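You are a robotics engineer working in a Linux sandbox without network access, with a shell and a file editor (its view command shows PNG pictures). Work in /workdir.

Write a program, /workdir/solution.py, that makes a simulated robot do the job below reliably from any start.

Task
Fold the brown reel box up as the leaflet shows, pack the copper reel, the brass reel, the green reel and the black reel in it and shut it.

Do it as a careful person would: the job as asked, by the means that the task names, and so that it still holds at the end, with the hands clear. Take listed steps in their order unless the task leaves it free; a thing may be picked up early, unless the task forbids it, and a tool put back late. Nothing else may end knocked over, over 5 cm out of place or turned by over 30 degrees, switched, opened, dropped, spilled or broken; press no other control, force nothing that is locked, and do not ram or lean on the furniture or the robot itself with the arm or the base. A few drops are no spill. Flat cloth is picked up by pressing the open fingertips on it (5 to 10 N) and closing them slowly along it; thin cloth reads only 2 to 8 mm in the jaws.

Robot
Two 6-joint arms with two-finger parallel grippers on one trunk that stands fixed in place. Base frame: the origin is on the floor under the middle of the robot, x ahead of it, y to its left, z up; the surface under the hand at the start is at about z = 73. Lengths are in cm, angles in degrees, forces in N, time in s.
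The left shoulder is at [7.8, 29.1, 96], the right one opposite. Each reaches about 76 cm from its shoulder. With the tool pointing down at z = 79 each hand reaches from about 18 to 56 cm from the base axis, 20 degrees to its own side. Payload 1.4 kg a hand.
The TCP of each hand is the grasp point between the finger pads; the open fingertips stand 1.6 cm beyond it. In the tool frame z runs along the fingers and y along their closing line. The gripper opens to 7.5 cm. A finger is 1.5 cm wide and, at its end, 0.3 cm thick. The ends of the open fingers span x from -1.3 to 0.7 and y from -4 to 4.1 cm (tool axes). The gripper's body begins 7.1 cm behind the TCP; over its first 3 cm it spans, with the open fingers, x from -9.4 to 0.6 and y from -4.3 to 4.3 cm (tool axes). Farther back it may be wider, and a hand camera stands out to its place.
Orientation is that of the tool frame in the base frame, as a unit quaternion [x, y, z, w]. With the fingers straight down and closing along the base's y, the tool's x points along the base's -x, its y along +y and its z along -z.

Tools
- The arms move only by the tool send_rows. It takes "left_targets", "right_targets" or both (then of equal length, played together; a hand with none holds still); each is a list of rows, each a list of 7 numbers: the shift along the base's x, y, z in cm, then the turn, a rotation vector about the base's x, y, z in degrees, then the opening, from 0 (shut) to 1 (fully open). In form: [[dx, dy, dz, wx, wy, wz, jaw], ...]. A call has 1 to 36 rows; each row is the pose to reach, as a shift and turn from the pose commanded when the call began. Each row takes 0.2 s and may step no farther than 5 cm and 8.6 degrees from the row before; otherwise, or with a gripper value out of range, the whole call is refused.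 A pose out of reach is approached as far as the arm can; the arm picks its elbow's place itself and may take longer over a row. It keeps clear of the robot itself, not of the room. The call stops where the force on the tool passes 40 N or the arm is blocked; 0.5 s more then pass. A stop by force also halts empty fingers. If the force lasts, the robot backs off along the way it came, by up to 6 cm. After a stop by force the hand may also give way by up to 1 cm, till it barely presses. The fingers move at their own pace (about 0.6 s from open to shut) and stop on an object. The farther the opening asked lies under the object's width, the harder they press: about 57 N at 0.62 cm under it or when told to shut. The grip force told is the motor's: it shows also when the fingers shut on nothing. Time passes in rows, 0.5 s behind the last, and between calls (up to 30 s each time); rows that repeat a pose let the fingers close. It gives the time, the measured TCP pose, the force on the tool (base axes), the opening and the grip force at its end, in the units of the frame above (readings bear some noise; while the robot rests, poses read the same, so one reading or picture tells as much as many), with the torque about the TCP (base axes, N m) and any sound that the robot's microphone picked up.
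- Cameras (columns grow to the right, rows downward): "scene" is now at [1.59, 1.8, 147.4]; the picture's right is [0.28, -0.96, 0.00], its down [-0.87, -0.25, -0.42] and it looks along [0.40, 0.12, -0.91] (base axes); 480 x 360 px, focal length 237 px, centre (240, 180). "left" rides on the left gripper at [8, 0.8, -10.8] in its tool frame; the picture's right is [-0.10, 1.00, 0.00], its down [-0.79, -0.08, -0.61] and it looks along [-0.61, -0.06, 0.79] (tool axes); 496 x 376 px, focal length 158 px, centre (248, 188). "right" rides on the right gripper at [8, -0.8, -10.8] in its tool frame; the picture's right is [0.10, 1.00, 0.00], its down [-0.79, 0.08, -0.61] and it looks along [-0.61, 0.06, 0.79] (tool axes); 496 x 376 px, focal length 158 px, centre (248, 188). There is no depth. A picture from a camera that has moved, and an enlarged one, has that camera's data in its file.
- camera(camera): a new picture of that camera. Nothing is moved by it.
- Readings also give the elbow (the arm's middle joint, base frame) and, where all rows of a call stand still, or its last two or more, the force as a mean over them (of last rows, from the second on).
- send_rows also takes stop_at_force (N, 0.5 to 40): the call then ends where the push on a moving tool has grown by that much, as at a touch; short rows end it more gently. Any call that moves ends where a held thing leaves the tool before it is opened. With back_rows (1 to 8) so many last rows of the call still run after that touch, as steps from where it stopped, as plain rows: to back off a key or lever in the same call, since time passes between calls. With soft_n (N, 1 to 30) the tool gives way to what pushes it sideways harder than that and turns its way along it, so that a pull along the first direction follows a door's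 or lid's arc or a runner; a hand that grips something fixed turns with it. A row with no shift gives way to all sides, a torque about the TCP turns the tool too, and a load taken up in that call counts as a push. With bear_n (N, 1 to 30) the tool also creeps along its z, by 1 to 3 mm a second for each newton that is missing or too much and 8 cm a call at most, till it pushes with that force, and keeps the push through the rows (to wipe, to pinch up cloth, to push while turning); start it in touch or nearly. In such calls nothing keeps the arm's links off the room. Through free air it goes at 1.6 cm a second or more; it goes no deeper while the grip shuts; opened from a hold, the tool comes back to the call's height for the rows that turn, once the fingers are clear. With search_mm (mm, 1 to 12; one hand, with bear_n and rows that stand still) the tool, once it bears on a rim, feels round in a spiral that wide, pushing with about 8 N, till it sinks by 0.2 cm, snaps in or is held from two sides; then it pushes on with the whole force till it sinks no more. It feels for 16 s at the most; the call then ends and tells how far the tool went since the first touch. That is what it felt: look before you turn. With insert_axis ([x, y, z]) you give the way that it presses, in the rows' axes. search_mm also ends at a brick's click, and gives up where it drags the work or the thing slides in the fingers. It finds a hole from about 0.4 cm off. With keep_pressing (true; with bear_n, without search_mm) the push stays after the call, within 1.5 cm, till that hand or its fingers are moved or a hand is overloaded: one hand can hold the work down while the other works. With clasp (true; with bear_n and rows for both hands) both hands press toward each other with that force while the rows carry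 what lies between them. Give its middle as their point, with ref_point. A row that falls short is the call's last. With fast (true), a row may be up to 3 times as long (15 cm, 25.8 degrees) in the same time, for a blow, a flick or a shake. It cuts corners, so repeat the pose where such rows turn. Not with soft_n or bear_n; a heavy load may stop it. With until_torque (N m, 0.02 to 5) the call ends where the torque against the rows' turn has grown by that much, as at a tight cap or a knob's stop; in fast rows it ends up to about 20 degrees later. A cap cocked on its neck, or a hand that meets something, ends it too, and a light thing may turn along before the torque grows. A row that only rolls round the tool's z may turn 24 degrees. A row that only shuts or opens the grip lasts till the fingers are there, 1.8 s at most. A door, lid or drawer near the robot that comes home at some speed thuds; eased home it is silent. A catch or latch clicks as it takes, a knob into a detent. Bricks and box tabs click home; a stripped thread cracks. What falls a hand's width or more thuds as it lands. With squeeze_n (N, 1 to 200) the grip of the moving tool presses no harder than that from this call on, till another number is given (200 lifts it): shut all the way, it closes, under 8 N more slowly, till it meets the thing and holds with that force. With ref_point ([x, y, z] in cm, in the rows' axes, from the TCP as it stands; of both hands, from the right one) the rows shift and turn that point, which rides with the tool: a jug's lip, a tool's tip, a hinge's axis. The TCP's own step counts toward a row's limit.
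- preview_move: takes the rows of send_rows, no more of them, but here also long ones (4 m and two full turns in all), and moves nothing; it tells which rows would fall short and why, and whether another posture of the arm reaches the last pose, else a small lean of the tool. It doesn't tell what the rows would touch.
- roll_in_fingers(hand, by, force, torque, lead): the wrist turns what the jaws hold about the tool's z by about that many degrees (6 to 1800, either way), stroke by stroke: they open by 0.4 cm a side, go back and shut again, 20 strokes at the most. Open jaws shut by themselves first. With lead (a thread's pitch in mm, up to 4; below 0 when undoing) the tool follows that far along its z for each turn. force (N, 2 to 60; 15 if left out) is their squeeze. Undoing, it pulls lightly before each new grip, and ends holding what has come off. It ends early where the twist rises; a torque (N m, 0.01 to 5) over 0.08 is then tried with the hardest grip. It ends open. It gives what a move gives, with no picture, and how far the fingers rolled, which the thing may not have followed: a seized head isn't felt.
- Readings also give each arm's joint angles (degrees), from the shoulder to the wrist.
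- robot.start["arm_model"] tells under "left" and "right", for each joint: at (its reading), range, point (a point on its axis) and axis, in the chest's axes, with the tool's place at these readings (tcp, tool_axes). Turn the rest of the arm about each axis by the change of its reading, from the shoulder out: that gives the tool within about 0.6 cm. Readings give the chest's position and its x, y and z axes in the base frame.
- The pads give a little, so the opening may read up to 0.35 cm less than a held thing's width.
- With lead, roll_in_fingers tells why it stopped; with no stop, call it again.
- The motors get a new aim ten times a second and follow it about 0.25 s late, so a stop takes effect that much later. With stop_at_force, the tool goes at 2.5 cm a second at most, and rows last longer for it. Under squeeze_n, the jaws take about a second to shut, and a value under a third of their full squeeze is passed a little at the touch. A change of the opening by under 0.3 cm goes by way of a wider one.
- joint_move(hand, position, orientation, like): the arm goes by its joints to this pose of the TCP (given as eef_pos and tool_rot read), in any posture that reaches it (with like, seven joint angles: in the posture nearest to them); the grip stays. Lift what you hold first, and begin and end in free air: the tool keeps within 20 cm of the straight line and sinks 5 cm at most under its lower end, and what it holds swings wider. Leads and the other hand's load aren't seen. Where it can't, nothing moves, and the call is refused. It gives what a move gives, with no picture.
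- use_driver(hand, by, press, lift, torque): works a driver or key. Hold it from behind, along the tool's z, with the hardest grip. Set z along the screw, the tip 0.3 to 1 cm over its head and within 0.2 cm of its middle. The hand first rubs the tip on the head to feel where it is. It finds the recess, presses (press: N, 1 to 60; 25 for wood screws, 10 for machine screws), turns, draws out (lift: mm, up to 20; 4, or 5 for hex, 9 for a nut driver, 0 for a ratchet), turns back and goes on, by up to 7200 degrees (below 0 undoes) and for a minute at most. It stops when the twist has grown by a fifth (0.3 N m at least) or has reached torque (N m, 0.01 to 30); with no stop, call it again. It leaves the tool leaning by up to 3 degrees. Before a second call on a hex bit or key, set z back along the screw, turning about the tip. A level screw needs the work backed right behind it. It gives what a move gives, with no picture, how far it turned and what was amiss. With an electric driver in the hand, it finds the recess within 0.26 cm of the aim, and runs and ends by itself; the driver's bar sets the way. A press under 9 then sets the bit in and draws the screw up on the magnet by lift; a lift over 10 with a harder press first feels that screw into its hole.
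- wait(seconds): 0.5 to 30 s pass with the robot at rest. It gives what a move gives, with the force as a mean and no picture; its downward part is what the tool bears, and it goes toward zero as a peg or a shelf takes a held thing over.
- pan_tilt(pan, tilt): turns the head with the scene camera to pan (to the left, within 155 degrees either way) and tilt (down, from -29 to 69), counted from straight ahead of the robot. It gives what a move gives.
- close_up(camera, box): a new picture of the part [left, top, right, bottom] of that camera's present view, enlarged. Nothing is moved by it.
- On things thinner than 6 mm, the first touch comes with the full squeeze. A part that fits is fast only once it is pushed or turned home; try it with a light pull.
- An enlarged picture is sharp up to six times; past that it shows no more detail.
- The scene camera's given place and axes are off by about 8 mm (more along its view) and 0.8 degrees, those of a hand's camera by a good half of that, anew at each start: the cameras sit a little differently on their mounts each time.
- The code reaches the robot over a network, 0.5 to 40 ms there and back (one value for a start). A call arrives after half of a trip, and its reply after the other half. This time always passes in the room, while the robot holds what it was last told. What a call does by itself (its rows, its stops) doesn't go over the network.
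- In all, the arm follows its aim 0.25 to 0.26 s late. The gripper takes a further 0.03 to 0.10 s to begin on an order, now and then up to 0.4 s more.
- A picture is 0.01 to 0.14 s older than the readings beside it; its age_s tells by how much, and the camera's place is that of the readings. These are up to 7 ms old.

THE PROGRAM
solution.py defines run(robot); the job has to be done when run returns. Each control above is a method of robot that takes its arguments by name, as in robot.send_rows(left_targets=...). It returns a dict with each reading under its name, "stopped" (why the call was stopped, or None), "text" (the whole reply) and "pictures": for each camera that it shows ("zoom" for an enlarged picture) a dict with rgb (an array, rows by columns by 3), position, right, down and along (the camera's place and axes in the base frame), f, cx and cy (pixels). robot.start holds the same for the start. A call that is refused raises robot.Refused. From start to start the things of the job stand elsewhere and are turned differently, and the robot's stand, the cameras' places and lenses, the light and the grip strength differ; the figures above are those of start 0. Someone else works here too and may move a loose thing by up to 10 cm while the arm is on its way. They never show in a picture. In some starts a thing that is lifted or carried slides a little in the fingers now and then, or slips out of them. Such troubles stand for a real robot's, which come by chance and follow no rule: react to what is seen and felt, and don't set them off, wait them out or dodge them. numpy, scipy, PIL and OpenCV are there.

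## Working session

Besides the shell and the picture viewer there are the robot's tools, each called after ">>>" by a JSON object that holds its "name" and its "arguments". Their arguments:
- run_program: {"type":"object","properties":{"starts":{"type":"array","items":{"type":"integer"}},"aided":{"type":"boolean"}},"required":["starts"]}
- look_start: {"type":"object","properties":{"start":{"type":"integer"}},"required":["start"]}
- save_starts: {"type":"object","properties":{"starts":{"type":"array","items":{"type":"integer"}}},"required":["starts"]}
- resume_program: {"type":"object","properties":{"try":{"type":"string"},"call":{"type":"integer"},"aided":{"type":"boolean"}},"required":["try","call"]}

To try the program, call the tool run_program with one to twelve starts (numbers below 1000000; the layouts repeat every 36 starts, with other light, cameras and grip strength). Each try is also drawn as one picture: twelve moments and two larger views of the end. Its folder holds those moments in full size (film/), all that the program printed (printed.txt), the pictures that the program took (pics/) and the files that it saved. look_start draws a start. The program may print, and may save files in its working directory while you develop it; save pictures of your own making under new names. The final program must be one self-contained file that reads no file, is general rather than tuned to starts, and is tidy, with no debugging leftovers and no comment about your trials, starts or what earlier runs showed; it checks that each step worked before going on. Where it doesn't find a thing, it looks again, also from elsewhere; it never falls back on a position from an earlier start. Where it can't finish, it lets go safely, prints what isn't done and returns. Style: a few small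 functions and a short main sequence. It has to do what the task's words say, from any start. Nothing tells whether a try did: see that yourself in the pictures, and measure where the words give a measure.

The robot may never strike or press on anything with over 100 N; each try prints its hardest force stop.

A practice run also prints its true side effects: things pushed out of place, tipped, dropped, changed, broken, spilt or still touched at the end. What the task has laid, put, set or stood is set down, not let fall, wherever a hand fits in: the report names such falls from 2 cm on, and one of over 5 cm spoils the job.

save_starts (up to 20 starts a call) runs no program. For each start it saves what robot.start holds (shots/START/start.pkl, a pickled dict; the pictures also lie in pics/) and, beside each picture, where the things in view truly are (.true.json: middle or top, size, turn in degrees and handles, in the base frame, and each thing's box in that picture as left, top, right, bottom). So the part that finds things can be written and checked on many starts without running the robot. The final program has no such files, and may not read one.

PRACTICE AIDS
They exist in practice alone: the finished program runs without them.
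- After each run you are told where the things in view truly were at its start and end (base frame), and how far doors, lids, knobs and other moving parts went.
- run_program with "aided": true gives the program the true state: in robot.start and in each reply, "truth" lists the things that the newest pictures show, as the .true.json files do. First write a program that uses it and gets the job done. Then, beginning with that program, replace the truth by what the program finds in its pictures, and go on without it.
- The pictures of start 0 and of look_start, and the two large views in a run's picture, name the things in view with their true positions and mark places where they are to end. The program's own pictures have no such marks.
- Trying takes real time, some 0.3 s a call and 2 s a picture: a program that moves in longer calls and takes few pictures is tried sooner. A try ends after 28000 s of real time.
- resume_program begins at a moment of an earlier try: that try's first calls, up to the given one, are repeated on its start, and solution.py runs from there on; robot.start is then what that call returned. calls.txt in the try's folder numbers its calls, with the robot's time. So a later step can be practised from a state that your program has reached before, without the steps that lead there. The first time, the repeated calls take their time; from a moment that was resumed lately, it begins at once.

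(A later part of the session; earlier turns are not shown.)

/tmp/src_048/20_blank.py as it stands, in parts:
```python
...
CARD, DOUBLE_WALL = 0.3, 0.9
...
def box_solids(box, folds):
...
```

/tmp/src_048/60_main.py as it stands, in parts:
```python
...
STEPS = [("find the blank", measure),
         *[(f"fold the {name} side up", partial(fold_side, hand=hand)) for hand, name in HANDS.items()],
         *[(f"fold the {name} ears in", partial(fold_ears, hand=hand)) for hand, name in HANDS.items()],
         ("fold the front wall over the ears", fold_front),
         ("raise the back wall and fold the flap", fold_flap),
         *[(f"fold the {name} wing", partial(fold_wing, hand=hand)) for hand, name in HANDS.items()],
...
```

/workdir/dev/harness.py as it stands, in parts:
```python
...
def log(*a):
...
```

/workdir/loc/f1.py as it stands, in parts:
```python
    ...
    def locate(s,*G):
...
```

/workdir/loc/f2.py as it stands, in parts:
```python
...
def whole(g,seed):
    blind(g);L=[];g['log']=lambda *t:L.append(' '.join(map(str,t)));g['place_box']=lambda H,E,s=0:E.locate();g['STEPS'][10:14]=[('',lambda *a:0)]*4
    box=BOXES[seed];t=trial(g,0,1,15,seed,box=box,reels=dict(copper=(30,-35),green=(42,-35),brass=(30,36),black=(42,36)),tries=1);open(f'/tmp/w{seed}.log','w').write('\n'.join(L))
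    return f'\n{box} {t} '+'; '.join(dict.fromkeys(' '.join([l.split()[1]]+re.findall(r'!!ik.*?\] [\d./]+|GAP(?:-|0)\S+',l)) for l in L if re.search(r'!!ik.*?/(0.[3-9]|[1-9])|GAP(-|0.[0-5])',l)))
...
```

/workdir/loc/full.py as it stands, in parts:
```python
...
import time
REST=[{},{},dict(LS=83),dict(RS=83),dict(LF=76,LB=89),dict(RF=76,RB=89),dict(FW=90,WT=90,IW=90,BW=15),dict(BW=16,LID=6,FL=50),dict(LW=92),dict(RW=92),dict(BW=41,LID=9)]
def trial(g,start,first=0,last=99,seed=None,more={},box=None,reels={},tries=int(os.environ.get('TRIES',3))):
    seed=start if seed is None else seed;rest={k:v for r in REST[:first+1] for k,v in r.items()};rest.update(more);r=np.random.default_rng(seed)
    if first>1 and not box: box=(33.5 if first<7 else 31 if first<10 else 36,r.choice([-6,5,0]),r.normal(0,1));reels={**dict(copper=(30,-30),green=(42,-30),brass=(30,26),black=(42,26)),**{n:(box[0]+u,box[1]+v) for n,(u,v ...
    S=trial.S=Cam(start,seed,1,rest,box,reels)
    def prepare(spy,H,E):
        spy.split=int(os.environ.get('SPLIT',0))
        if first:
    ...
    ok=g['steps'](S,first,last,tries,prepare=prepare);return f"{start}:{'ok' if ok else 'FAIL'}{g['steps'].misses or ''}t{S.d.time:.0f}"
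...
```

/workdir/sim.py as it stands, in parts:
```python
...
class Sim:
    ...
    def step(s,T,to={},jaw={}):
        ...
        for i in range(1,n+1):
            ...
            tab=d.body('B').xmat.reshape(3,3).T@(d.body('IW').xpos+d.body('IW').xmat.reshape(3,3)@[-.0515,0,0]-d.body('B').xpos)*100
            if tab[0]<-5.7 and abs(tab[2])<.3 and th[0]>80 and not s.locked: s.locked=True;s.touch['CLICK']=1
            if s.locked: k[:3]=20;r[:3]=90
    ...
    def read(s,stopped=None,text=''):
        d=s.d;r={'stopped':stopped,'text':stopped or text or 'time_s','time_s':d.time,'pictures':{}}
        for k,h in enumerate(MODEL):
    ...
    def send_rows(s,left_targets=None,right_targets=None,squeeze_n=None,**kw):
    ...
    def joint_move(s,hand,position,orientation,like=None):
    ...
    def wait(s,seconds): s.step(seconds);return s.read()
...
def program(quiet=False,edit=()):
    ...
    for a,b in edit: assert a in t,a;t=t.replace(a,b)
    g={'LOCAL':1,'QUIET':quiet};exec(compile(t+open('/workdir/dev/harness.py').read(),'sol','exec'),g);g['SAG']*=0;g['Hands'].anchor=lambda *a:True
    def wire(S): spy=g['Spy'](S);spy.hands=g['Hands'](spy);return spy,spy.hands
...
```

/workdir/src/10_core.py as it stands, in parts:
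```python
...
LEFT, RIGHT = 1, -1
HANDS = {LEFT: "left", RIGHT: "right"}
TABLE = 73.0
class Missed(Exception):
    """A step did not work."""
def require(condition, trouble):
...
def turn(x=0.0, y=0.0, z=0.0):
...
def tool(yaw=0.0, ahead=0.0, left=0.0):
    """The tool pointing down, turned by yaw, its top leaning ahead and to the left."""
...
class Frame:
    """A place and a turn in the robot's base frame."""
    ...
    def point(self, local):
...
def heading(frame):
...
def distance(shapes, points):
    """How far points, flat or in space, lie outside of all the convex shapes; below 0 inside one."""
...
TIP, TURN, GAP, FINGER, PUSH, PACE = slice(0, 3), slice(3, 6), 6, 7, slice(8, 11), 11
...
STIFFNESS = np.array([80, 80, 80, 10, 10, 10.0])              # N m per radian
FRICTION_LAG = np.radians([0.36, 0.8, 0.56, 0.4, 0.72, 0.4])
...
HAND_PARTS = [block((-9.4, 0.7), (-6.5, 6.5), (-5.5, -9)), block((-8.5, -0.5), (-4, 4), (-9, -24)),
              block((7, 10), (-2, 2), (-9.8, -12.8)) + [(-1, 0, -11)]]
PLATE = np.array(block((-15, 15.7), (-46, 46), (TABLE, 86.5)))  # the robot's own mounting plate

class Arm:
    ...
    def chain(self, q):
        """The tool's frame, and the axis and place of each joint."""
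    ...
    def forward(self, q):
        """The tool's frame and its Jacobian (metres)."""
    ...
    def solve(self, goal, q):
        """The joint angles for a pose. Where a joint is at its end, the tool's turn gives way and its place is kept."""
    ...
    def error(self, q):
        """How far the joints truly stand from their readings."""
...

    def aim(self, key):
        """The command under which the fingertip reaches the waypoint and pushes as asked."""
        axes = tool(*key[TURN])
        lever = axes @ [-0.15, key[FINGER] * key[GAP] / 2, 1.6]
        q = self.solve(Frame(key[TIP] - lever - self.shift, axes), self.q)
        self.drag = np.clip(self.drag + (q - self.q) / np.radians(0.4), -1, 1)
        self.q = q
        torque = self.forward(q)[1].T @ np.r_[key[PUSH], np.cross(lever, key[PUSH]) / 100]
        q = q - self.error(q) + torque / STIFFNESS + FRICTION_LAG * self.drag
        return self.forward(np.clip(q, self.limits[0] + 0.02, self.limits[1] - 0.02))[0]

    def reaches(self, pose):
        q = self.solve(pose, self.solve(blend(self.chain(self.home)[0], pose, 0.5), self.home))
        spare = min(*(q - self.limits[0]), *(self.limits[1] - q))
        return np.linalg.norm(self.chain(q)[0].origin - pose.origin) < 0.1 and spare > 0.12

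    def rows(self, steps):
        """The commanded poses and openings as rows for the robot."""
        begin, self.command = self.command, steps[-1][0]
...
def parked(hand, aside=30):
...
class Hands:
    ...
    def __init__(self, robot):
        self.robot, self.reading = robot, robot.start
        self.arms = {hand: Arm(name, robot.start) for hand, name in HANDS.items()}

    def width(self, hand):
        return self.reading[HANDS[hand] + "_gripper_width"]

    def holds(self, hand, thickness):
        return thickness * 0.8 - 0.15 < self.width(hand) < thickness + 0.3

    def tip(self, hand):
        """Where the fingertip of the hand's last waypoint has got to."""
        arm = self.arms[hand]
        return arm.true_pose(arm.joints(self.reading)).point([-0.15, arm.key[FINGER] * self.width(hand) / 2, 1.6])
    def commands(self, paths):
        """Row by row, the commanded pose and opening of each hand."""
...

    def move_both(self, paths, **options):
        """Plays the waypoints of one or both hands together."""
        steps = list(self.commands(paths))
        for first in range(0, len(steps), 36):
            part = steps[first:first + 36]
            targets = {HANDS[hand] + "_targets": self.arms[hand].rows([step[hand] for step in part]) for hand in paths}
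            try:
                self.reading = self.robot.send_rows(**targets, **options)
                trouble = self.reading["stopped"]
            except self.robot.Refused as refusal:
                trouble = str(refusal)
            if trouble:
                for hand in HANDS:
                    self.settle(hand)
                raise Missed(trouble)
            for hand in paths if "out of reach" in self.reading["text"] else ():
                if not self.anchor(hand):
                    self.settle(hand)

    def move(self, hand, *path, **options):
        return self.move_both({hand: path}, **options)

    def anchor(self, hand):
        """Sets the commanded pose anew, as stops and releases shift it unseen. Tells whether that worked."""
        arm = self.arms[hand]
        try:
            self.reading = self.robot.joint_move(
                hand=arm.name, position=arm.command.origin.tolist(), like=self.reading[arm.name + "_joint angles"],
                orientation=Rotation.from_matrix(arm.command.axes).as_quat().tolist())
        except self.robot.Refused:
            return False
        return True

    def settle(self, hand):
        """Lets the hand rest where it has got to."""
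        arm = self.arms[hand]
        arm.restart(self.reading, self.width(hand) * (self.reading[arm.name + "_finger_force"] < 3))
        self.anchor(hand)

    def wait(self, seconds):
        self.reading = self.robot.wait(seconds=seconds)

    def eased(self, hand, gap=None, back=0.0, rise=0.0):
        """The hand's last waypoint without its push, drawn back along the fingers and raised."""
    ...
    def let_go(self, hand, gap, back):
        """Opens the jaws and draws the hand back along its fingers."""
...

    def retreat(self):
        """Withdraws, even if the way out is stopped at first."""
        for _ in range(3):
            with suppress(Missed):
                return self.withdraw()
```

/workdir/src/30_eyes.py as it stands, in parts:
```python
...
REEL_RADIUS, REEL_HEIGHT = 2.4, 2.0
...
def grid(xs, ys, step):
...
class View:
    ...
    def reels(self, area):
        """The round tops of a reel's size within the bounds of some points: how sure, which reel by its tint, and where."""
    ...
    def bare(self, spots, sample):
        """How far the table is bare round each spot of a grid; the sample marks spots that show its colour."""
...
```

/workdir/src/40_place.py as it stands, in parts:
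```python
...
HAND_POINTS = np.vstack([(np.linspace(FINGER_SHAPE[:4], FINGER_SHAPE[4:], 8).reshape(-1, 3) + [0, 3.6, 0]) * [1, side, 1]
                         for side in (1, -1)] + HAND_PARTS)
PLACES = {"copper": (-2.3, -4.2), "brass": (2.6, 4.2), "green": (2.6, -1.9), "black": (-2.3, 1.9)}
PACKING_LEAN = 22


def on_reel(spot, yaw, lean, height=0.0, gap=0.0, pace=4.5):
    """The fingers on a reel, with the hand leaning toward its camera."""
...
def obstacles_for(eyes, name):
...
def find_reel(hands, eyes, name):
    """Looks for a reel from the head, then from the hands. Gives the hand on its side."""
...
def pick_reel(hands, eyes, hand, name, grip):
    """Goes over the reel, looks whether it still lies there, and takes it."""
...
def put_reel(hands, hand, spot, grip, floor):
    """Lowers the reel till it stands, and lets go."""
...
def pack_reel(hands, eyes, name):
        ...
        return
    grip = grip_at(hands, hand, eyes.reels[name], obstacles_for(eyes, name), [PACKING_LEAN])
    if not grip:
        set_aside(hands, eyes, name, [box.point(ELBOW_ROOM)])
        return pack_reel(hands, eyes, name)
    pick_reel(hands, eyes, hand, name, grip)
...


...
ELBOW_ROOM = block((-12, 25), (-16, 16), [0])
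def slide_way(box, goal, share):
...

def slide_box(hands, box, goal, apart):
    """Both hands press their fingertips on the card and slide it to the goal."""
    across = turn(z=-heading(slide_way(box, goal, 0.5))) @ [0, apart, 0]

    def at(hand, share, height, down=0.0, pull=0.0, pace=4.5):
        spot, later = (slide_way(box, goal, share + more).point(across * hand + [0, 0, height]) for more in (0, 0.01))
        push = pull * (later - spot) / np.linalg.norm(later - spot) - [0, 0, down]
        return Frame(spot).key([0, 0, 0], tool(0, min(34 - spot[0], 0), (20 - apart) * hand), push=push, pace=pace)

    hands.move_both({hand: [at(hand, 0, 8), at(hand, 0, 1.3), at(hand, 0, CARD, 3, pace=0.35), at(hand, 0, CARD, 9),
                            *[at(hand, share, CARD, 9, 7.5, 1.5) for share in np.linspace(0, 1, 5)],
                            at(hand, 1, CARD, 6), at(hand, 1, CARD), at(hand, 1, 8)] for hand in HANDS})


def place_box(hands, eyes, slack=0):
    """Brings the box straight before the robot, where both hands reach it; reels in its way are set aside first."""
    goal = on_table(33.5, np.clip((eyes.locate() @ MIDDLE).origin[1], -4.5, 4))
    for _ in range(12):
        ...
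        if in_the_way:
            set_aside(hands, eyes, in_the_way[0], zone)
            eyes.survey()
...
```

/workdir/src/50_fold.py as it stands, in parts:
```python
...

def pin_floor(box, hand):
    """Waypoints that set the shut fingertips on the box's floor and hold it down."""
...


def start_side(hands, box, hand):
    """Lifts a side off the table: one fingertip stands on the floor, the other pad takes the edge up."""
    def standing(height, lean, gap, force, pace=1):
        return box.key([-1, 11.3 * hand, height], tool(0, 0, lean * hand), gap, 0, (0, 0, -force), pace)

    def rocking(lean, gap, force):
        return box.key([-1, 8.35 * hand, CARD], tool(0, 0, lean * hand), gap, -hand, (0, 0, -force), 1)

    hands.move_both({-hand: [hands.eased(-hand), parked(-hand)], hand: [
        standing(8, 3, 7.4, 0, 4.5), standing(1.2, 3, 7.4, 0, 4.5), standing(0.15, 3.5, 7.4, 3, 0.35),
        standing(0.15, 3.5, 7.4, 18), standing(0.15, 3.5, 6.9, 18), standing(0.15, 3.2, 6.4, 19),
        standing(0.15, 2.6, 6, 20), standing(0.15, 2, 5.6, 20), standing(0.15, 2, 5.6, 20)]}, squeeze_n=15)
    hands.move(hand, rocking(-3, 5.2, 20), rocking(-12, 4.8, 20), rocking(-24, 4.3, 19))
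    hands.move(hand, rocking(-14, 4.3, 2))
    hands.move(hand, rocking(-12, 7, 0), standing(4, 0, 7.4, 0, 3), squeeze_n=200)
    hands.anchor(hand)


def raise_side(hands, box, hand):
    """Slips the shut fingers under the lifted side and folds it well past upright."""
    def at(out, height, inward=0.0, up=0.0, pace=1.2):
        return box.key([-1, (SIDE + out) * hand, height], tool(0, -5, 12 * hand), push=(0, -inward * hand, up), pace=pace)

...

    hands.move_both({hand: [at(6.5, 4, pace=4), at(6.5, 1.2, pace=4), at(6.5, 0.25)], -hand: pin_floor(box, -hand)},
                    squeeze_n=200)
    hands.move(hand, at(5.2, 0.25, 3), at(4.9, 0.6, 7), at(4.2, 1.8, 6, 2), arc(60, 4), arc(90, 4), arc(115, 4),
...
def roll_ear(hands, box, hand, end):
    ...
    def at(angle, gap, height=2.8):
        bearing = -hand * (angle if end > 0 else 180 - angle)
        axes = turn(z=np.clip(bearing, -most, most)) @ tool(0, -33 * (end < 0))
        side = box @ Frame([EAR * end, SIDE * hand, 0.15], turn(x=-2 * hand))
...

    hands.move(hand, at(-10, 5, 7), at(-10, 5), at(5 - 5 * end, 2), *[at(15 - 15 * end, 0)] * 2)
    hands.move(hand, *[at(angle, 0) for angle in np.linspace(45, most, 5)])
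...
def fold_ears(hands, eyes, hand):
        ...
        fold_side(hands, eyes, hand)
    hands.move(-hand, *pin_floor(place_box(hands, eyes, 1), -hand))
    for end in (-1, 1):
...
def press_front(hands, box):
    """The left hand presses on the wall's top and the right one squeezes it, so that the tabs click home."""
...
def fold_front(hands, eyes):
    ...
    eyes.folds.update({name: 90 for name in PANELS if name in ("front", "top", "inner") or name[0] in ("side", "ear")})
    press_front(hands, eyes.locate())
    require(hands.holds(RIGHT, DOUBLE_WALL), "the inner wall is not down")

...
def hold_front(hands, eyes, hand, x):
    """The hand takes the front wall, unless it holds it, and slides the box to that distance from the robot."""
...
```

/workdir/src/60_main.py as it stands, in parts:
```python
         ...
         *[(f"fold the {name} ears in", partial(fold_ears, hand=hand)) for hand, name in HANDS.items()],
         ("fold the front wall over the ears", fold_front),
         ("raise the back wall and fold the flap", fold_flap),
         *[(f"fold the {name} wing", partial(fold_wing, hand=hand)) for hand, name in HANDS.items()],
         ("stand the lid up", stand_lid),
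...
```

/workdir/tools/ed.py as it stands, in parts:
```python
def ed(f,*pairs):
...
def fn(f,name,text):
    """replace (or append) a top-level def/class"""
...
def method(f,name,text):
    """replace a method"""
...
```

```bash
cd /workdir; R=runs/049_start29; sed -n '/^#5[2-9] /p;/^#11[4-9] /p;/^#12[0-3] /p' $R/log.txt | cut -c1-330; R=runs/049_start9; sed -n '/== 1/,/^#52/p' $R/log.txt | cut -c1-150;  sed -n '/== 5/,/== 6/p' $R/log.txt | cut -c1-170
```

```text
#52 start_side t=74 box(33.7,-4.6,0.0;2/0) |l e-0.4,0.0,-0.1 F20 w6.10/15 |r e-0.4,-0.1,-0.1 F2 w7.48 
#53 start_side t=77 LS=4 |l F21 w4.36 
#54 start_side t=78 |l F4 w4.31 
#55 start_side t=79 box(33.7,-4.9,0.0;2/0) |l F3 w7.42 
#58 raise_side t=84 |l F3 w0.00 |r e-0.6,-0.3,0.1 F18 w0.00 
#59 raise_side t=87 LS=1 |l e-0.3,7.8,-2.1 F20 w0.00 
#115 roll_ear t=223 RS=88 RB=1 |r F3 w0.21/60 
#116 roll_ear t=228 RS=90 RB=149 |r e-0.1,0.5,0.2 F5 w0.21/59 !!ik r [36, 29, 119, 31, 91, -117] 5/0.0 
#117 roll_ear(w) t=234 
#118 roll_ear t=236 RS=82 RB=87 |r F1 w2.98 
#119 withdraw t=237 |l e1.4,-31.5,-17.6 F13 w0.02 |r e11.0,19.6,-10.8 F1 w2.98 >>left hand out of reach, : row 2 (row 2: the arm would meet the other arm; short by 1.3 cm and 2.0 degrees) 
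#123 withdraw t=242 box(33.9,4.7,0.1;-11/0) LS=70 |l e-0.4,0.2,0.1 F3 w7.49 |r e-0.0,-0.5,-0.1 F3 w7.47 
== 1 (call 23) 
   see place_box [0.93] err -0.1,-0.1,-0.2
#25 slide_box t=34 box(32.8,3.9,0.0;8/0) |l F1 w0.01 |r e-0.2,0.6,0.3 F1 w0.00 
   see place_box [0.06 0.74] err -0.2,-0.1,0.1
#28 slide_box t=39 box(33.7,4.0,0.1;-4/0) |l F1 w0.01 |r e-0.3,0.5,0.3 F1 w0.00 
   see place_box [0.75] err -0.3,-0.0,0.7
#30 start_side t=44 box(33.7,4.5,0.0;-4/0) |l e-0.5,0.1,0.1 F24 w6.32/14 |r F1 w7.47 
#31 start_side t=46 LS=33 |l e-0.4,-0.2,0.2 F22 w5.73/3 
#32 start_side t=47 LS=11 |l e-0.4,0.3,0.3 F5 w4.48 
#33 start_side t=49 box(33.7,4.2,0.0;-4/0) |l F2 w7.43 
   see fold_side [0.8] err -0.2,-0.0,0.3 LS=7/11
#36 raise_side t=53 |l F3 w0.00 |r e-0.8,-0.2,0.1 F17 w0.01 
#37 raise_side t=57 LS=140 LF=-9 LB=-9 |l e-0.1,1.1,0.1 F15 w0.00 
#38 raise_side(w) t=62 LS=144 LF=-20 LB=-20 
#39 raise_side t=64 LS=83 LF=-6 LB=-6 |l F1 w0.00 
#40 withdraw t=68 |l F2 w7.45 |r F2 w7.49 
   see fold_side [0.9  0.9  0.83] err -0.2,-0.0,0.4 LS=85/83
== 2 (call 41) LS=83 LF=-6 LB=-6
   see place_box [0.9] err -0.2,-0.0,0.3 LS=85/83
#43 start_side t=73 box(33.6,3.8,0.0;-3/0) |l F1 w7.45 |r e-0.6,0.0,0.0 F20 w6.07/16 
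#44 start_side t=76 RS=3 |r e-0.5,0.3,0.1 F20 w4.26 
#45 start_side t=77 |r e-0.4,-0.1,0.2 F4 w4.30 
#46 start_side t=78 |r F2 w7.30 
   see fold_side [0.82] err -0.2,-0.1,0.3 LS=83/83 RS=1/3
#49 raise_side t=83 |l e-0.6,0.2,0.2 F20 w0.00 |r F3 w0.00 
#50 raise_side t=86 |r e-0.1,1.3,-1.1 F1 w0.00 
#51 raise_side(w) t=92 
#52 raise_side t=94 |r F3 w0.00 
== 10 (call 161) LS=90 LF=90 LB=87 RS=89 RF=90 RB=90 FW=90 BW=39 WT=82 IW=97 LID=4 LW=91 FL=47 RW=85
#162 withdraw t=341 |l F3 w7.51 |r e-0.2,-0.4,-0.1 F3 w7.44 
   reels co(32.5,-26.4,0.0):0.2 br(33.9,27.1,0.0):0.1 gr(52.4,-17.7,0.0):0.2 bl(69.5,23.3,0.0):0.3
   see pack_reel [0.96] err 0.1,-0.0,0.2 BW=37/39 FL=54/47
#165 pick_reel t=343 |r e-0.4,0.1,-0.3 F1 w7.44 
#167 pick_reel t=347 |r F2 w4.68/57 
#168 pack_reel t=350 |r e-0.5,-0.1,-0.4 F4 w4.68/57 
#169 put_reel t=352 |r e-0.5,-0.2,0.2 F6 w4.68/57 
#170 put_reel t=354 box(36.0,3.9,0.0;1/0) BW=38 |r F3 w5.48 
#172 withdraw t=359 |l F2 w7.51 |r F4 w7.28 
   reels co(33.9,-0.8,0.3):0.1 br(33.9,27.1,0.0):0.1 gr(52.4,-17.7,0.0):0.2 bl(69.5,23.3,0.0):0.3
== 11 (call 173) LS=90 LF=90 LB=87 RS=88 RF=90 RB=90 FW=90 BW=38 WT=82 IW=97 LID=4 LW=91 FL=47 RW=85
#174 withdraw t=360 |l F1 w7.51 |r F2 w7.28 
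   reels co(33.9,-0.8,0.3):0.1 br(33.9,27.1,0.0):0.1 gr(52.4,-17.7,0.0):0.2 bl(69.5,23.3,0.0):0.3
   see pack_reel [0.96] err 0.1,-0.0,0.4 BW=36/38 FL=53/47
#177 pick_reel t=363 |l F1 w7.21 
#179 pick_reel t=366 |l F3 w4.69/56 
#180 pack_reel t=369 |l e-0.3,0.2,-0.4 F4 w4.69/57 
#181 put_reel t=371 |l F4 w4.69/56 
#182 put_reel t=373 box(36.0,4.3,0.0;1/0) LF=90 |l F1 w5.48 
#184 withdraw t=378 |l F3 w7.50 |r F3 w7.28 
   reels co(33.9,-0.7,0.3):0.1 br(38.7,8.7,0.3):0.1 gr(52.4,-17.7,0.0):0.2 bl(69.5,23.3,0.0):0.3
== 12 (call 185) LS=88 LF=90 LB=87 RS=89 RF=90 RB=90 FW=90 BW=38 WT=82 IW=98 LID=3 LW=91 FL=47 RW=85
#186 withdraw t=379 |l F2 w7.50 |r F2 w7.28 
   reels co(33.9,-0.7,0.3):0.1 br(38.7,8.7,0.3):0.1 gr(52.4,-17.7,0.0):0.2 bl(69.5,23.3,0.0):0.3
   see pack_reel [0.98] err 0.1,-0.0,0.0 BW=36/38 FL=53/47
#189 pick_reel t=382 |r F4 w7.28 
#191 pick_reel t=386 |r F6 w4.66/57 
#192 pack_reel t=389 |r e-0.3,0.0,-0.5 F4 w4.66/57 
#193 put_reel t=391 |r e-0.2,0.2,0.4 F4 w4.66/57 
#194 put_reel t=394 |r F1 w5.48 
#196 withdraw t=398 |l F1 w7.50 |r F3 w7.48 
   reels co(33.9,-0.7,0.3):0.1 br(38.7,8.7,0.3):0.1 gr(38.8,2.2,0.3):0.2 bl(69.5,23.3,0.0):0.3
== 13 (call 197) LS=89 LF=90 LB=87 RS=89 RF=90 RB=90 FW=90 BW=38 WT=82 IW=98 LID=3 LW=91 FL=47 RW=85
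#198 withdraw t=400 |l F0 w7.50 |r F2 w7.48 
   reels co(33.9,-0.7,0.3):0.1 br(38.7,8.7,0.3):0.1 gr(38.8,2.2,0.3):0.2 bl(69.5,23.3,0.0):0.3
   see pack_reel [0.98] err 0.1,-0.1,0.0 BW=36/38 FL=53/47
#201 withdraw t=401 |l F2 w7.50 |r F2 w7.48 
   reels co(33.9,-0.7,0.3):0.1 br(38.7,8.7,0.3):0.1 gr(38.8,2.2,0.3):0.2 bl(69.5,23.3,0.0):0.3
#203 pick_reel t=405 |l e-0.4,-0.0,-0.3 F4 w7.18 
#205 pick_reel t=408 |l e-0.9,0.1,-1.7 F5 w4.63/57 
#206 set_aside t=410 |l e-0.9,0.3,-0.7 F3 w4.63/57 
#207 put_reel t=411 |l F3 w4.63/56 
#208 put_reel t=414 |l F2 w5.47 
#210 withdraw t=418 |l F1 w7.49 |r F1 w7.48 
   reels co(33.9,-0.7,0.3):0.1 br(38.7,8.7,0.3):0.1 gr(38.8,2.2,0.3):0.2 bl(55.7,25.6,0.0):0.4
   see pack_reel [0.98] err 0.1,-0.1,0.1 BW=36/38 FL=53/47
#213 pick_reel t=421 |l F2 w7.20 
#215 pick_reel t=424 |l e-0.3,-0.2,-0.6 F2 w4.70/58 
#216 pack_reel t=428 |l e-0.4,0.1,-0.4 F3 w4.70/57 
#217 put_reel t=430 |l e-0.2,-0.1,0.4 F4 w4.70/57 
#218 put_reel t=432 |l F0 w5.47 
#220 withdraw t=437 |l F2 w7.30 |r F1 w7.48 
   reels co(33.9,-0.7,0.3):0.3 br(38.7,8.7,0.3):0.1 gr(38.8,2.2,0.3):0.2 bl(34.1,6.3,0.3):0.1
== 14 (call 221) LS=89 LF=90 LB=87 RS=89 RF=90 RB=90 FW=90 BW=38 WT=82 IW=98 LID=3 LW=91 FL=47 RW=85
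   see shut_lid [0.97] err 0.1,-0.1,0.0 BW=36/38 FL=53/47
#223 turn_box t=442 |l F3 w0.90/58 
#224 turn_box t=446 box(36.2,-1.4,0.0;97/0) WT=81 IW=100 |l F1 w0.90/58 
#225 turn_box t=448 |l e0.2,0.4,-0.2 F3 w3.45 
   see shut_lid [0.99] err 0.1,0.0,0.7 BW=36/38
#228 lower_lid t=452 |l F1 w7.36 
#229 lower_lid t=456 |l F2 w7.36 |r F2 w0.00 
#230 lower_lid t=460 BW=90 LID=56 RW=87 |l e0.2,-0.4,0.3 F3 w7.36 
#231 tuck_flap t=463 LB=90 LID=62 FL=50 |r e-0.2,-0.4,-0.5 F2 w5.00 
#232 tuck_flap t=465 |l F2 w7.36 
#233 tuck_flap t=468 BW=84 LID=68 FL=93 |l F2 w7.36 |r F4 w3.53 
#234 tuck_flap t=470 BW=86 LID=81 |r e-0.3,-0.0,-0.6 F3 w3.45 
#235 tuck_flap t=472 RB=92 LB=92 BW=90 LID=93 FL=87 |l F3 w7.36 |r F8 w4.72 
#236 tuck_flap(w) t=479 
#237 withdraw t=484 RB=90 LB=90 BW=88 FL=84 |l F2 w7.36 |r F2 w7.28 
#238 shut_lid(w) t=486 
   see shut_lid [0.58 0.49 0.29 0.87 0.77 0.36] err 0.1,0.0,0.4 BW=86/88 LID=94/94 FL=90/84
== 15 (call 240) LS=90 LF=90 LB=90 RS=89 RF=90 RB=90 FW=90 BW=88 WT=80 IW=99 LID=94 LW=91 FL=84 RW=87
== 5 (call 103) LS=82 LF=77 LB=87 RS=82 RF=78 RB=90 FW=1
   see place_box [0.89] err -0.1,0.0,0.4 LS=84/82 RS=84/82
#105 tip_tray t=232 box(33.8,4.0,0.0;-5/0) |l e-0.4,0.1,-0.2 F3 w0.21/58 |r F2 w0.01 
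#106 tip_tray t=234 box(36.3,3.6,4.8;-5/44) BW=44 |l F6 w0.21/59 
   see fold_front [0.95 0.54 0.54] err -2.1,0.1,0.4 BW=44/44 LS=83/82 RS=84/82 tip=44
#108 lift_front t=237 |r e0.5,-0.1,-0.1 F1 w0.01 
#109 lift_front t=241 box(34.5,3.7,0.1;-2/0) RS=78 LS=89 RF=85 LF=88 FW=73 WT=8 IW=7 BW=18 |l F12 w0.22/58 |r e0.7,0.1,0.3 F2 w0.01 
   see fold_front [1.   0.85 0.81] err -0.1,-0.0,-0.6 FW=77/73 BW=17/18 LS=91/89
#111 roll_front t=245 RS=89 RF=90 FW=90 WT=70 IW=110 |r e0.2,-0.8,0.0 F7 w0.83/58 
#112 roll_front t=246 box(34.7,4.0,0.2;-3/1) |l F5 w0.21/58 
#113 roll_front t=248 |l F3 w2.52 
   see fold_front [1.] err 0.2,-0.1,-0.4 BW=16/18
#116 press_front t=250 box(35.1,4.4,0.2;-4/0) IW=108 BW=16 |r F2 w0.92/7 
#117 press_front t=253 WT=81 IW=99 |l e-0.0,0.4,0.2 F19 w0.00 >>heard: click, click 
#118 press_front t=254 WT=84 IW=96 |l e-0.2,0.4,-0.1 F30 w0.00 
#119 press_front t=255 |r F3 w0.88/58 
#120 press_front t=257 |l F2 w0.00 
== 6 (call 120) LS=90 LF=90 LB=86 RS=89 RF=90 RB=89 FW=90 BW=16 WT=85 IW=96
```

```bash
cd /workdir; grep -H "start_side" runs/030_*/log.txt runs/049_start9/log.txt runs/049_start20/log.txt runs/049_start29/log.txt | grep -v "w7\.\(1\|2\|3\|4\)[0-9] $" | sed 's/runs.//; s/.log.txt//; s/box([^)]*)//; s/|. \(e[^ ]* \)*F[0-9] w7.[45][0-9]//; s/start_side t=[0-9]*//' | cut -c1-90; grep -v "^ " runs/020_*/log.txt | cut -c1-150 | head -24
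```

```text
030_start0:#6   LS=10 |l e-0.3,0.8,-0.1 F21 w4.33 
030_start0:#7  LS=9 |l e-0.2,1.0,0.1 F3 w4.25 
030_start0:#24   |r F18 w6.04/16 
030_start0:#25  RS=10 |r F19 w4.51 
030_start0:#26  |r e0.0,-0.4,-0.0 F1 w4.43 
049_start9:#31  LS=33 |l e-0.4,-0.2,0.2 F22 w5.73/3 
049_start9:#32  LS=11 |l e-0.4,0.3,0.3 F5 w4.48 
049_start9:#43    |r e-0.6,0.0,0.0 F20 w6.07/16 
049_start9:#44  RS=3 |r e-0.5,0.3,0.1 F20 w4.26 
049_start9:#45  |r e-0.4,-0.1,0.2 F4 w4.30 
049_start9:#57    |r e-0.7,0.1,-0.0 F20 w6.10/13 
049_start9:#58  RS=36 |r e-0.7,0.2,0.1 F22 w5.50/4 
049_start9:#59   RS=19 |r e-0.6,-0.7,0.4 F3 w4.45/2 
049_start20:#54   LS=2 |l F20 w4.46 
049_start20:#55  |l F4 w4.34 
049_start20:#67   |l e-0.4,0.0,0.1 F22 w5.87/15  
049_start20:#68   LS=40 |l e-0.4,0.3,0.1 F21 w4.82/2 
049_start20:#69  LS=31 |l e-0.3,0.8,0.5 F2 w4.39/4 
049_start20:#80    |r e-0.5,-0.1,-0.3 F18 w6.05/10 
049_start20:#81  RS=9 |r F14 w4.25 
049_start20:#82  |r e-0.3,-0.6,-0.0 F3 w4.35 
049_start29:#53  LS=4 |l F21 w4.36 
049_start29:#54  |l F4 w4.31 
049_start29:#67  LS=46 |l e-0.5,0.5,-0.0 F20 w4.82/5 
049_start29:#68  LS=36 |l e-0.5,1.0,0.4 F5 w4.45/6 
049_start29:#79    |r e-0.4,0.0,-0.1 F20 w6.11/10 
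049_start29:#80  RS=10 |r F16 w4.50 
049_start29:#81  |r e-0.3,-0.4,0.2 F1 w4.46 
lu=0 N=26 sq=12 yaw=0 RS=0.0: 0.1/6.94/9.1 0.1/6.89/8.8 7.5/6.85/12.2 13.7/6.79/9.6 ease 13.9/6.79/9.2 13.9/6.79/9.4 13.9/6.79/9.4 13.9/6.79/6.5 13.9/
lu=0 N=26 sq=18 yaw=0 RS=0.1: 0.2/6.85/5.8 0.1/6.43/15.2 7.8/6.42/14.0 14.1/6.36/15.3 ease 14.1/6.36/11.8 14.1/6.36/11.2 14.1/6.37/5.7 14.1/6.37/5.5 1
lu=0 N=14 sq=12 yaw=0 RS=0.1: 0.1/6.82/1.3 0.2/6.32/9.2 7.5/6.29/7.6 13.8/6.11/11.2 ease 13.9/6.11/11.3 13.9/6.11/10.8 13.9/6.13/6.2 13.9/6.13/6.5 13.
lu=-12 N=26 sq=12 yaw=0 RS=0.1: 0.2/6.99/7.2 0.2/6.33/7.4 1.1/5.99/0.0 1.0/5.8/0.0 ease
lu=-25 N=26 sq=12 yaw=0 RS=1.0: 1.0/6.96/6.8 1.0/6.47/7.6 0.9/5.97/0.1 0.9/5.84/0.0 ease
lu=10 N=26 sq=12 yaw=0 RS=-0.2: -0.1/6.73/0.0 -0.1/6.31/0.1 0.1/6.0/0.2 0.1/5.84/0.1 ease
lu=0 N=26 sq=12 yaw=10 RS=-0.2: -0.2/7.01/0.1 -0.2/6.3/0.0 0.1/5.98/0.0 0.1/5.83/0.0 ease
lu=0 N=26 sq=12 yaw=-10 RS=-0.1: -0.2/6.94/0.0 -0.2/6.32/0.1 0.1/5.94/0.0 0.1/5.75/0.0 ease
lu=0 N=26 sq=12 yaw=0 RS=-0.2: -0.2/7.09/0.8 -0.2/6.15/0.0 0.1/6.12/0.0 0.1/5.76/0.0 ease
```

```bash
cd /workdir; PYTHONPATH=tools python3 - <<'E'
from ed import *
method('src/10_core.py','aim','''
    def aim(self, key):
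        """The command under which the fingertip reaches the waypoint and pushes as asked, leaning clear of the plate."""
        axes = tool(*key[TURN])
        for _ in range(6):
            lever = axes @ [-0.15, key[FINGER] * key[GAP] / 2, 1.6]
            q = self.solve(Frame(key[TIP] - lever - self.shift, axes), self.q)
            drag = np.clip(self.drag + (q - self.q) / np.radians(0.4), -1, 1)
            torque = self.forward(q)[1].T @ np.r_[key[PUSH], np.cross(lever, key[PUSH]) / 100]
            lead = torque / STIFFNESS + FRICTION_LAG * drag - self.error(q)
            command = self.chain(np.clip(q + lead, self.limits[0] + 0.02, self.limits[1] - 0.02))[0]
            clearance = distance([PLATE], command.point(np.vstack(HAND_PARTS))).min()
            if clearance > 0.5:
                break
            axes = turn(y=4 * (0.6 - clearance)) @ axes
        self.q, self.drag = q, drag
        return command
''')
method('src/10_core.py','move_both','''
    def move_both(self, paths, **options):
        """Plays the waypoints of one or both hands together."""
        steps = list(self.commands(paths))
        for first in range(0, len(steps), 36):
            part = steps[first:first + 36]
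            targets = {HANDS[hand] + "_targets": self.arms[hand].rows([step[hand] for step in part]) for hand in paths}
            try:
                self.note(self.robot.send_rows(**targets, **options))
                trouble = self.reading["stopped"] or self.shortfall(paths)
            except self.robot.Refused as refusal:
                trouble = str(refusal)
            if trouble:
                for hand in HANDS:
                    self.settle(hand)
                raise Missed(trouble)
            for hand in self.adrift & set(paths):
                self.anchor(hand)

    def shortfall(self, moved):
        """The trouble, if a hand has been kept far from its goal."""
        for hand in moved:
            if HANDS[hand] + " hand out of reach" in self.reading["text"]:
                self.adrift.add(hand)
                off_command = np.linalg.norm(self.arms[hand].command.origin - self.reading[HANDS[hand] + "_eef_pos"])
                if min(off_command, np.linalg.norm(self.tip(hand) - self.arms[hand].key[TIP])) > 2.5:
                    return f"the {HANDS[hand]} hand does not get there"
''')
method('src/10_core.py','anchor','''
    def anchor(self, hand):
        """Sets the commanded pose anew, as stops and releases shift it unseen; if that is refused, after the next move."""
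        arm = self.arms[hand]
        self.adrift.add(hand)
        with suppress(self.robot.Refused):
            self.note(self.robot.joint_move(
                hand=arm.name, position=arm.command.origin.tolist(), like=self.reading[arm.name + "_joint angles"],
                orientation=Rotation.from_matrix(arm.command.axes).as_quat().tolist()))
            self.adrift.remove(hand)
''')
method('src/10_core.py','withdraw','''
    def withdraw(self, aside=30, which=HANDS):
        """The hands let go, back out and go to their sides."""
        paths = {}
        for hand in which:
            if self.arms[hand].key[GAP] < self.width(hand) - 0.08 and self.grips(hand):
                self.let_go(hand, self.width(hand) + 2, 6)
            way = np.clip(TABLE + 17 - self.arms[hand].key[2], 0, 9) / 2
            paths[hand] = [self.eased(hand), self.eased(hand, back=way), self.eased(hand, back=way, rise=way), parked(hand, aside)]
        self.move_both(paths, squeeze_n=200)
''')
method('src/10_core.py','retreat','''
    def retreat(self):
        """Withdraws one hand after the other, even if the way out is stopped at first."""
        for hand in [*HANDS] * 2:
            with suppress(Missed):
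                self.withdraw(which=[hand])
''')
ed('src/10_core.py',"self.reading = self.robot.wait(seconds=seconds)","self.note(self.robot.wait(seconds=seconds))",
"""for hand, name in HANDS.items()}

    def width""","""for hand, name in HANDS.items()}
        self.adrift, self.clicks = set(), 0

    def note(self, reading):
        self.reading = reading
        self.clicks += sum(line.count("click") for line in reading["text"].splitlines() if line.startswith("heard"))

    def grips(self, hand):
        return self.reading[HANDS[hand] + "_finger_force"] > 3

    def width""","self.width(hand) * (self.reading[arm.name + \"_finger_force\"] < 3)","0 if self.grips(hand) else self.width(hand)","(-46, 46), (TABLE, 86.5)","(-50, 50), (TABLE, 86.8)")
fn('src/50_fold.py','pin_floor','''
def pin(box, hand, u, v, force):
    """Waypoints that set the shut fingertips on the card and hold it down."""
    at = partial(box.key, axes=tool(0, 0, 25 * hand))
    return [at([u, v * hand, 8]), at([u, v * hand, 1.3]), at([u, v * hand, CARD], push=(0, 0, -3), pace=0.35),
            at([u, v * hand, CARD], push=(0, -hand * force / 7, -force))]
''')
fn('src/50_fold.py','start_side','''
def start_side(hands, box, hand):
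    """Lifts a side off the table: one fingertip stands on the floor, the other pad takes the edge up."""
    def standing(height, lean, gap, force, pace=1):
        return box.key([-1, 11.3 * hand, height], tool(0, 0, lean * hand), gap, 0, (0, 0, -force), pace)

    def rocking(lean, gap, force):
        inner_tip = box @ Frame([-1, 8.35 * hand, CARD], turn(x=-lean * hand))
        return inner_tip.key([0, hand * (3 + lean / 60), 0], gap=gap, push=[0, 0, -force] @ inner_tip.axes, pace=1)

    hands.move_both({-hand: [hands.eased(-hand), parked(-hand)], hand: [
        standing(8, 3, 7.4, 0, 4.5), standing(1.2, 3, 7.4, 0, 4.5), standing(0.15, 3.5, 7.4, 3, 0.35), standing(0.15, 3.5, 7.4, 18)]})
    hands.move(hand, standing(0.15, 3.5, 6.9, 18), standing(0.15, 3.2, 6.4, 19), standing(0.15, 2.6, 6, 20),
               *[standing(0.15, 2, 0, 20)] * 3, squeeze_n=20)
    hands.move(hand, rocking(-3, 0, 20), rocking(-12, 0, 20), rocking(-24, 0, 19))
    pinched = hands.width(hand) > 4.5
    hands.move(hand, rocking(-14, 0, 2))
    hands.move(hand, rocking(-12, 7, 0), rocking(-10, 7, 0), standing(4, 0, 7.4, 0, 3), squeeze_n=200)
    hands.anchor(hand)
    require(pinched, "the edge has slipped off the finger")
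''')
fn('src/50_fold.py','press_front','''
def lock_front(hands, eyes):
    """One hand keeps the double wall together while the other presses on its top, till both tabs have clicked home."""
    def at(height, down=0.0, pace=4.5):
        return box.key([-6.2, -6.5 * hand, height], tool(25 * hand, 10, -25 * hand), push=(0, 0, -down), pace=pace)

    for hand in (RIGHT, RIGHT, LEFT, LEFT):
        hold_front(hands, eyes, hand, 34)
        hands.move(hand, *[hands.eased(hand)] * 3, squeeze_n=10)
        box = eyes.locate()
        hands.move(-hand, at(9), at(6.6), at(5.5, 3, 0.4), at(5.4, 15))
        if hands.clicks < 2:
            hands.move(-hand, at(5.4, 27))
        hands.move(hand, *[hands.eased(hand)] * 2, squeeze_n=200)
        hands.move(-hand, at(5.5), at(9))
        if hands.clicks >= 2:
            return
    raise Missed("the tabs have not clicked")
''')
ed('src/50_fold.py',"pin_floor(box, -hand)},\n                    squeeze_n=200)","pin(box, -hand, -2.5, 3.5, 14)})","pin_floor(place_box(hands, eyes, 1), -hand)","pin(place_box(hands, eyes, 1), -hand, 13, 7.5, 9)",
"    press_front(hands, eyes.locate())\n","","tool(0, -33 * (end < 0))","tool(0, -31 * (end < 0))","at(-10, 5, 7), at(-10, 5),","at(-10, 4.2, 7), at(-10, 4.2),")
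ed('src/60_main.py','fold_front),\n','fold_front),\n         ("lock the front wall\'s tabs", lock_front),\n')
fn('src/40_place.py','slide_box','''
def slide_box(hands, box, goal, apart):
    """Both hands press their fingertips on the card and slide it to the goal; what they trail by is made up."""
    across = turn(z=-heading(slide_way(box, goal, 0.5))) @ [0, apart, 0]

    def at(hand, share, height, down=0.0, pull=0.0, pace=4.5):
        spot, later = (slide_way(box, goal, share + more).point(across * hand + [0, 0, height]) for more in (0, 0.01))
        push = pull * (later - spot) / np.linalg.norm(later - spot) - [0, 0, down]
        return Frame(spot).key([0, 0, 0], tool(0, min(34 - spot[0], 0), (20 - apart) * hand), push=push, pace=pace)

    hands.move_both({hand: [at(hand, 0, 8), at(hand, 0, 1.3), at(hand, 0, CARD, 3, pace=0.35), at(hand, 0, CARD, 9),
                            *[at(hand, share, CARD, 9, 4.5, 1.5) for share in np.linspace(0, 1, 5)]] for hand in HANDS})
    for _ in range(2):
        trail = {hand: at(hand, 1, CARD)[:2] - hands.tip(hand)[:2] for hand in HANDS}
        hands.move_both({hand: [arm.key + np.pad(trail[hand], (0, 10))] for hand, arm in hands.arms.items()})
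    hands.move_both({hand: [at(hand, 1, CARD, 6), at(hand, 1, CARD), at(hand, 1, 8)] for hand in HANDS})
''')
fn('src/40_place.py','set_aside','''
def set_aside(hands, eyes, name, zone, farthest):
    """Puts a reel on a bare spot nearby that lies outside of the zone and no farther ahead than given."""
    hand, spots = find_reel(hands, eyes, name), grid((20, 76), (-46, 44), 0.5)
    obstacles, off_box = obstacles_for(eyes, name), distance(box_solids(eyes.box, eyes.folds), spots)
    room = np.minimum(eyes.table.bare(spots, (off_box > 1) & (off_box < 8)), distance(zone, spots)) - REEL_RADIUS
    free = (room > 0.8) & (spots[..., 0] > 26) & (spots[..., 0] < farthest)
    cost = np.linalg.norm(spots - eyes.reels[name], axis=-1) - 8 * np.minimum(room, 2.5) + 15 * (spots[..., 0] > HANDY)
    for lean in (PACKING_LEAN, 35, 48, 0, -20):
        grip = grip_at(hands, hand, eyes.reels[name], lean, obstacles)
        for goal in spots[free][cost[free].argsort()][:600:30] if grip else ():
            release = grip_at(hands, hand, goal, lean, obstacles)
            if release:
                pick_reel(hands, eyes, hand, name, grip)
                hands.move(hand, on_reel(goal, *release, 3.2, pace=3))
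                return put_reel(hands, hand, goal, release, 0)
    raise Missed(f"the {name} reel is out of reach, or there is no room for it")
''')
fn('src/40_place.py','grip_at','''
def grip_at(hands, hand, spot, lean, obstacles):
    """The yaw and the lean with which the hand reaches a reel at the spot and keeps clear of the obstacles, or None."""
    for yaw in sorted(-hand * np.arange(150, -46, -15), key=abs):
        key = on_reel(spot, yaw, lean)
        pose = Frame(key[TIP], tool(*key[TURN])) @ Frame([0, 0, -1.6])
        if distance([PLATE, *obstacles], pose.point(HAND_POINTS)).min() > 0.8 and all(
                hands.arms[hand].reaches(Frame([0, 0, height]) @ pose) for height in (6, 0)):
            return yaw, lean
''')
ed('src/40_place.py',"obstacles_for(eyes, name), [PACKING_LEAN])","PACKING_LEAN, obstacles_for(eyes, name))","[box.point(ELBOW_ROOM)])\n        return","[box.point(ELBOW_ROOM)], HANDY)\n        return","in_the_way[0], zone)","in_the_way[0], zone, 70)","PACKING_LEAN = 22\n","PACKING_LEAN, HANDY = 22, 54  # the lean with which reels go into the box, and how far ahead the hands reach with it\n")
ed('sim.py',"g['Hands'].anchor=lambda *a:True","g['Hands'].anchor=lambda *a:None")
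ed('loc/full.py',"dict(FW=90,WT=90,IW=90,BW=15),","dict(FW=90,WT=90,IW=90,BW=15),{},","first<7 else 31 if first<10","first<8 else 31 if first<11","first-10","first-11")
ed('sim.py',"s.touch['CLICK']=1","s.touch['CLICK']=1;s.heard='\\nheard: click, click'","'text':stopped or text or 'time_s'","'text':(stopped or text or 'time_s')+vars(s).pop('heard','')")
ed('loc/f2.py',"[10:14]","[11:15]","1,15,seed","1,16,seed")
ed('tools/sum.py',"(5|15)","(5|16)")
E
for s in 0 4 13; do TRIES=1 python3 loc/full.py $s 0 15; sed -n '/== 11/,$p' /tmp/full.log | sed 's/[a-z]*:._tip.=5[0-9]//g' | grep "=[0-9]* *$\|MISS\|:.*=" | cut -c1-230 | head -12; done
```

```text
0:FAIL['2:the edge has slipped off the']t103 16.786080837249756
4:FAIL['13:the reel is not to be seen i']t337 41.21251344680786
== 11 (call 158) LS=89 LF=89 LB=88 RS=89 RF=89 RB=89 BW=43 LID=6 FW=90 WT=90 IW=90 LW=97 FL=51 RW=96
#166 put_reel t=288 |r F4 w4.76/57   B:copper=7
#167 put_reel t=291 |r F3 w5.50 B:copper=4  
== 12 (call 169) LS=89 LF=89 LB=88 RS=89 RF=89 RB=89 BW=43 LID=6 FW=90 WT=90 IW=90 LW=97 FL=51 RW=96
#177 put_reel t=306 |l e0.2,-0.1,1.1 F11 w4.77/57   B:brass=13
#178 put_reel t=309 |l F4 w5.50 B:brass=9  
== 13 (call 180) LS=89 LF=89 LB=88 RS=89 RF=89 RB=89 BW=43 LID=6 FW=90 WT=90 IW=90 LW=97 FL=51 RW=96
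#187 pack_reel t=323 |r F7 w4.76/57   RS:green=4
#188 put_reel t=324 box(37.5,3.7,0.0;-8/0) |r e0.6,0.0,1.9 F12 w4.76/57   B:green=16
#189 put_reel t=327 box(37.7,3.8,0.0;-9/0) |r e0.2,0.2,0.4 F2 w5.50 B:green=14  
!!! MISSED pack the green reel the reel is not to be seen in the box
13:okt337 47.30869460105896
== 11 (call 152) LS=89 LF=89 LB=89 RS=89 RF=89 RB=89 LID=7 BW=44 FW=90 WT=90 IW=90 LW=98 FL=53 RW=96
#160 put_reel t=280 |r F6 w4.74/57   B:copper=8
#161 put_reel t=282 |r F3 w5.50 B:copper=6  
== 12 (call 163) LS=89 LF=89 LB=89 RS=89 RF=89 RB=89 LID=7 BW=44 FW=90 WT=90 IW=90 LW=98 FL=53 RW=96
#171 put_reel t=297 |l F4 w4.73/57   B:brass=8
#172 put_reel t=299 box(36.3,-3.4,0.0;-4/0) |l e0.1,-0.2,0.5 F4 w5.50 B:brass=4  
== 13 (call 174) LS=89 LF=89 LB=89 RS=89 RF=89 RB=89 LID=7 BW=44 FW=90 WT=90 IW=90 LW=98 FL=53 RW=96
#182 put_reel t=314 box(37.4,-3.1,0.0;-9/0) BW=45 |r e0.5,0.1,1.8 F15 w4.76/57   B:green=28
#183 put_reel t=316 box(37.8,-3.0,0.0;-10/0) |r F3 w5.50 B:green=15 green:r_tipp=61 
== 14 (call 185) LS=89 LF=89 LB=89 RS=89 RF=89 RB=89 LID=7 BW=44 FW=90 WT=90 IW=90 LW=98 FL=53 RW=96
#192 pack_reel t=329 box(38.1,-3.6,0.0;-13/0) |l e-0.3,0.2,-0.5 F7 w4.76/57   LS:black=3
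#193 put_reel t=331 |l e-0.1,0.1,1.7 F14 w4.76/57 black:l_tipp=60  B:black=18
```

```bash
cd /workdir; cat > dev/e1.py <<'E'
def both(H,E):
    for h in HANDS:
        for t in range(3):
            try: start_side(H,place_box(H,E),h);break
            except Missed as e: log('!!! MISSED',e);H.retreat()
STEPS[1]=('both',both)
def run(robot): steps(robot,0,2,tries=2)
E
python3 tools/mk2.py e1; python3 loc/full.py 12 0 2
```

```text
12:okt140 30.410574197769165
```

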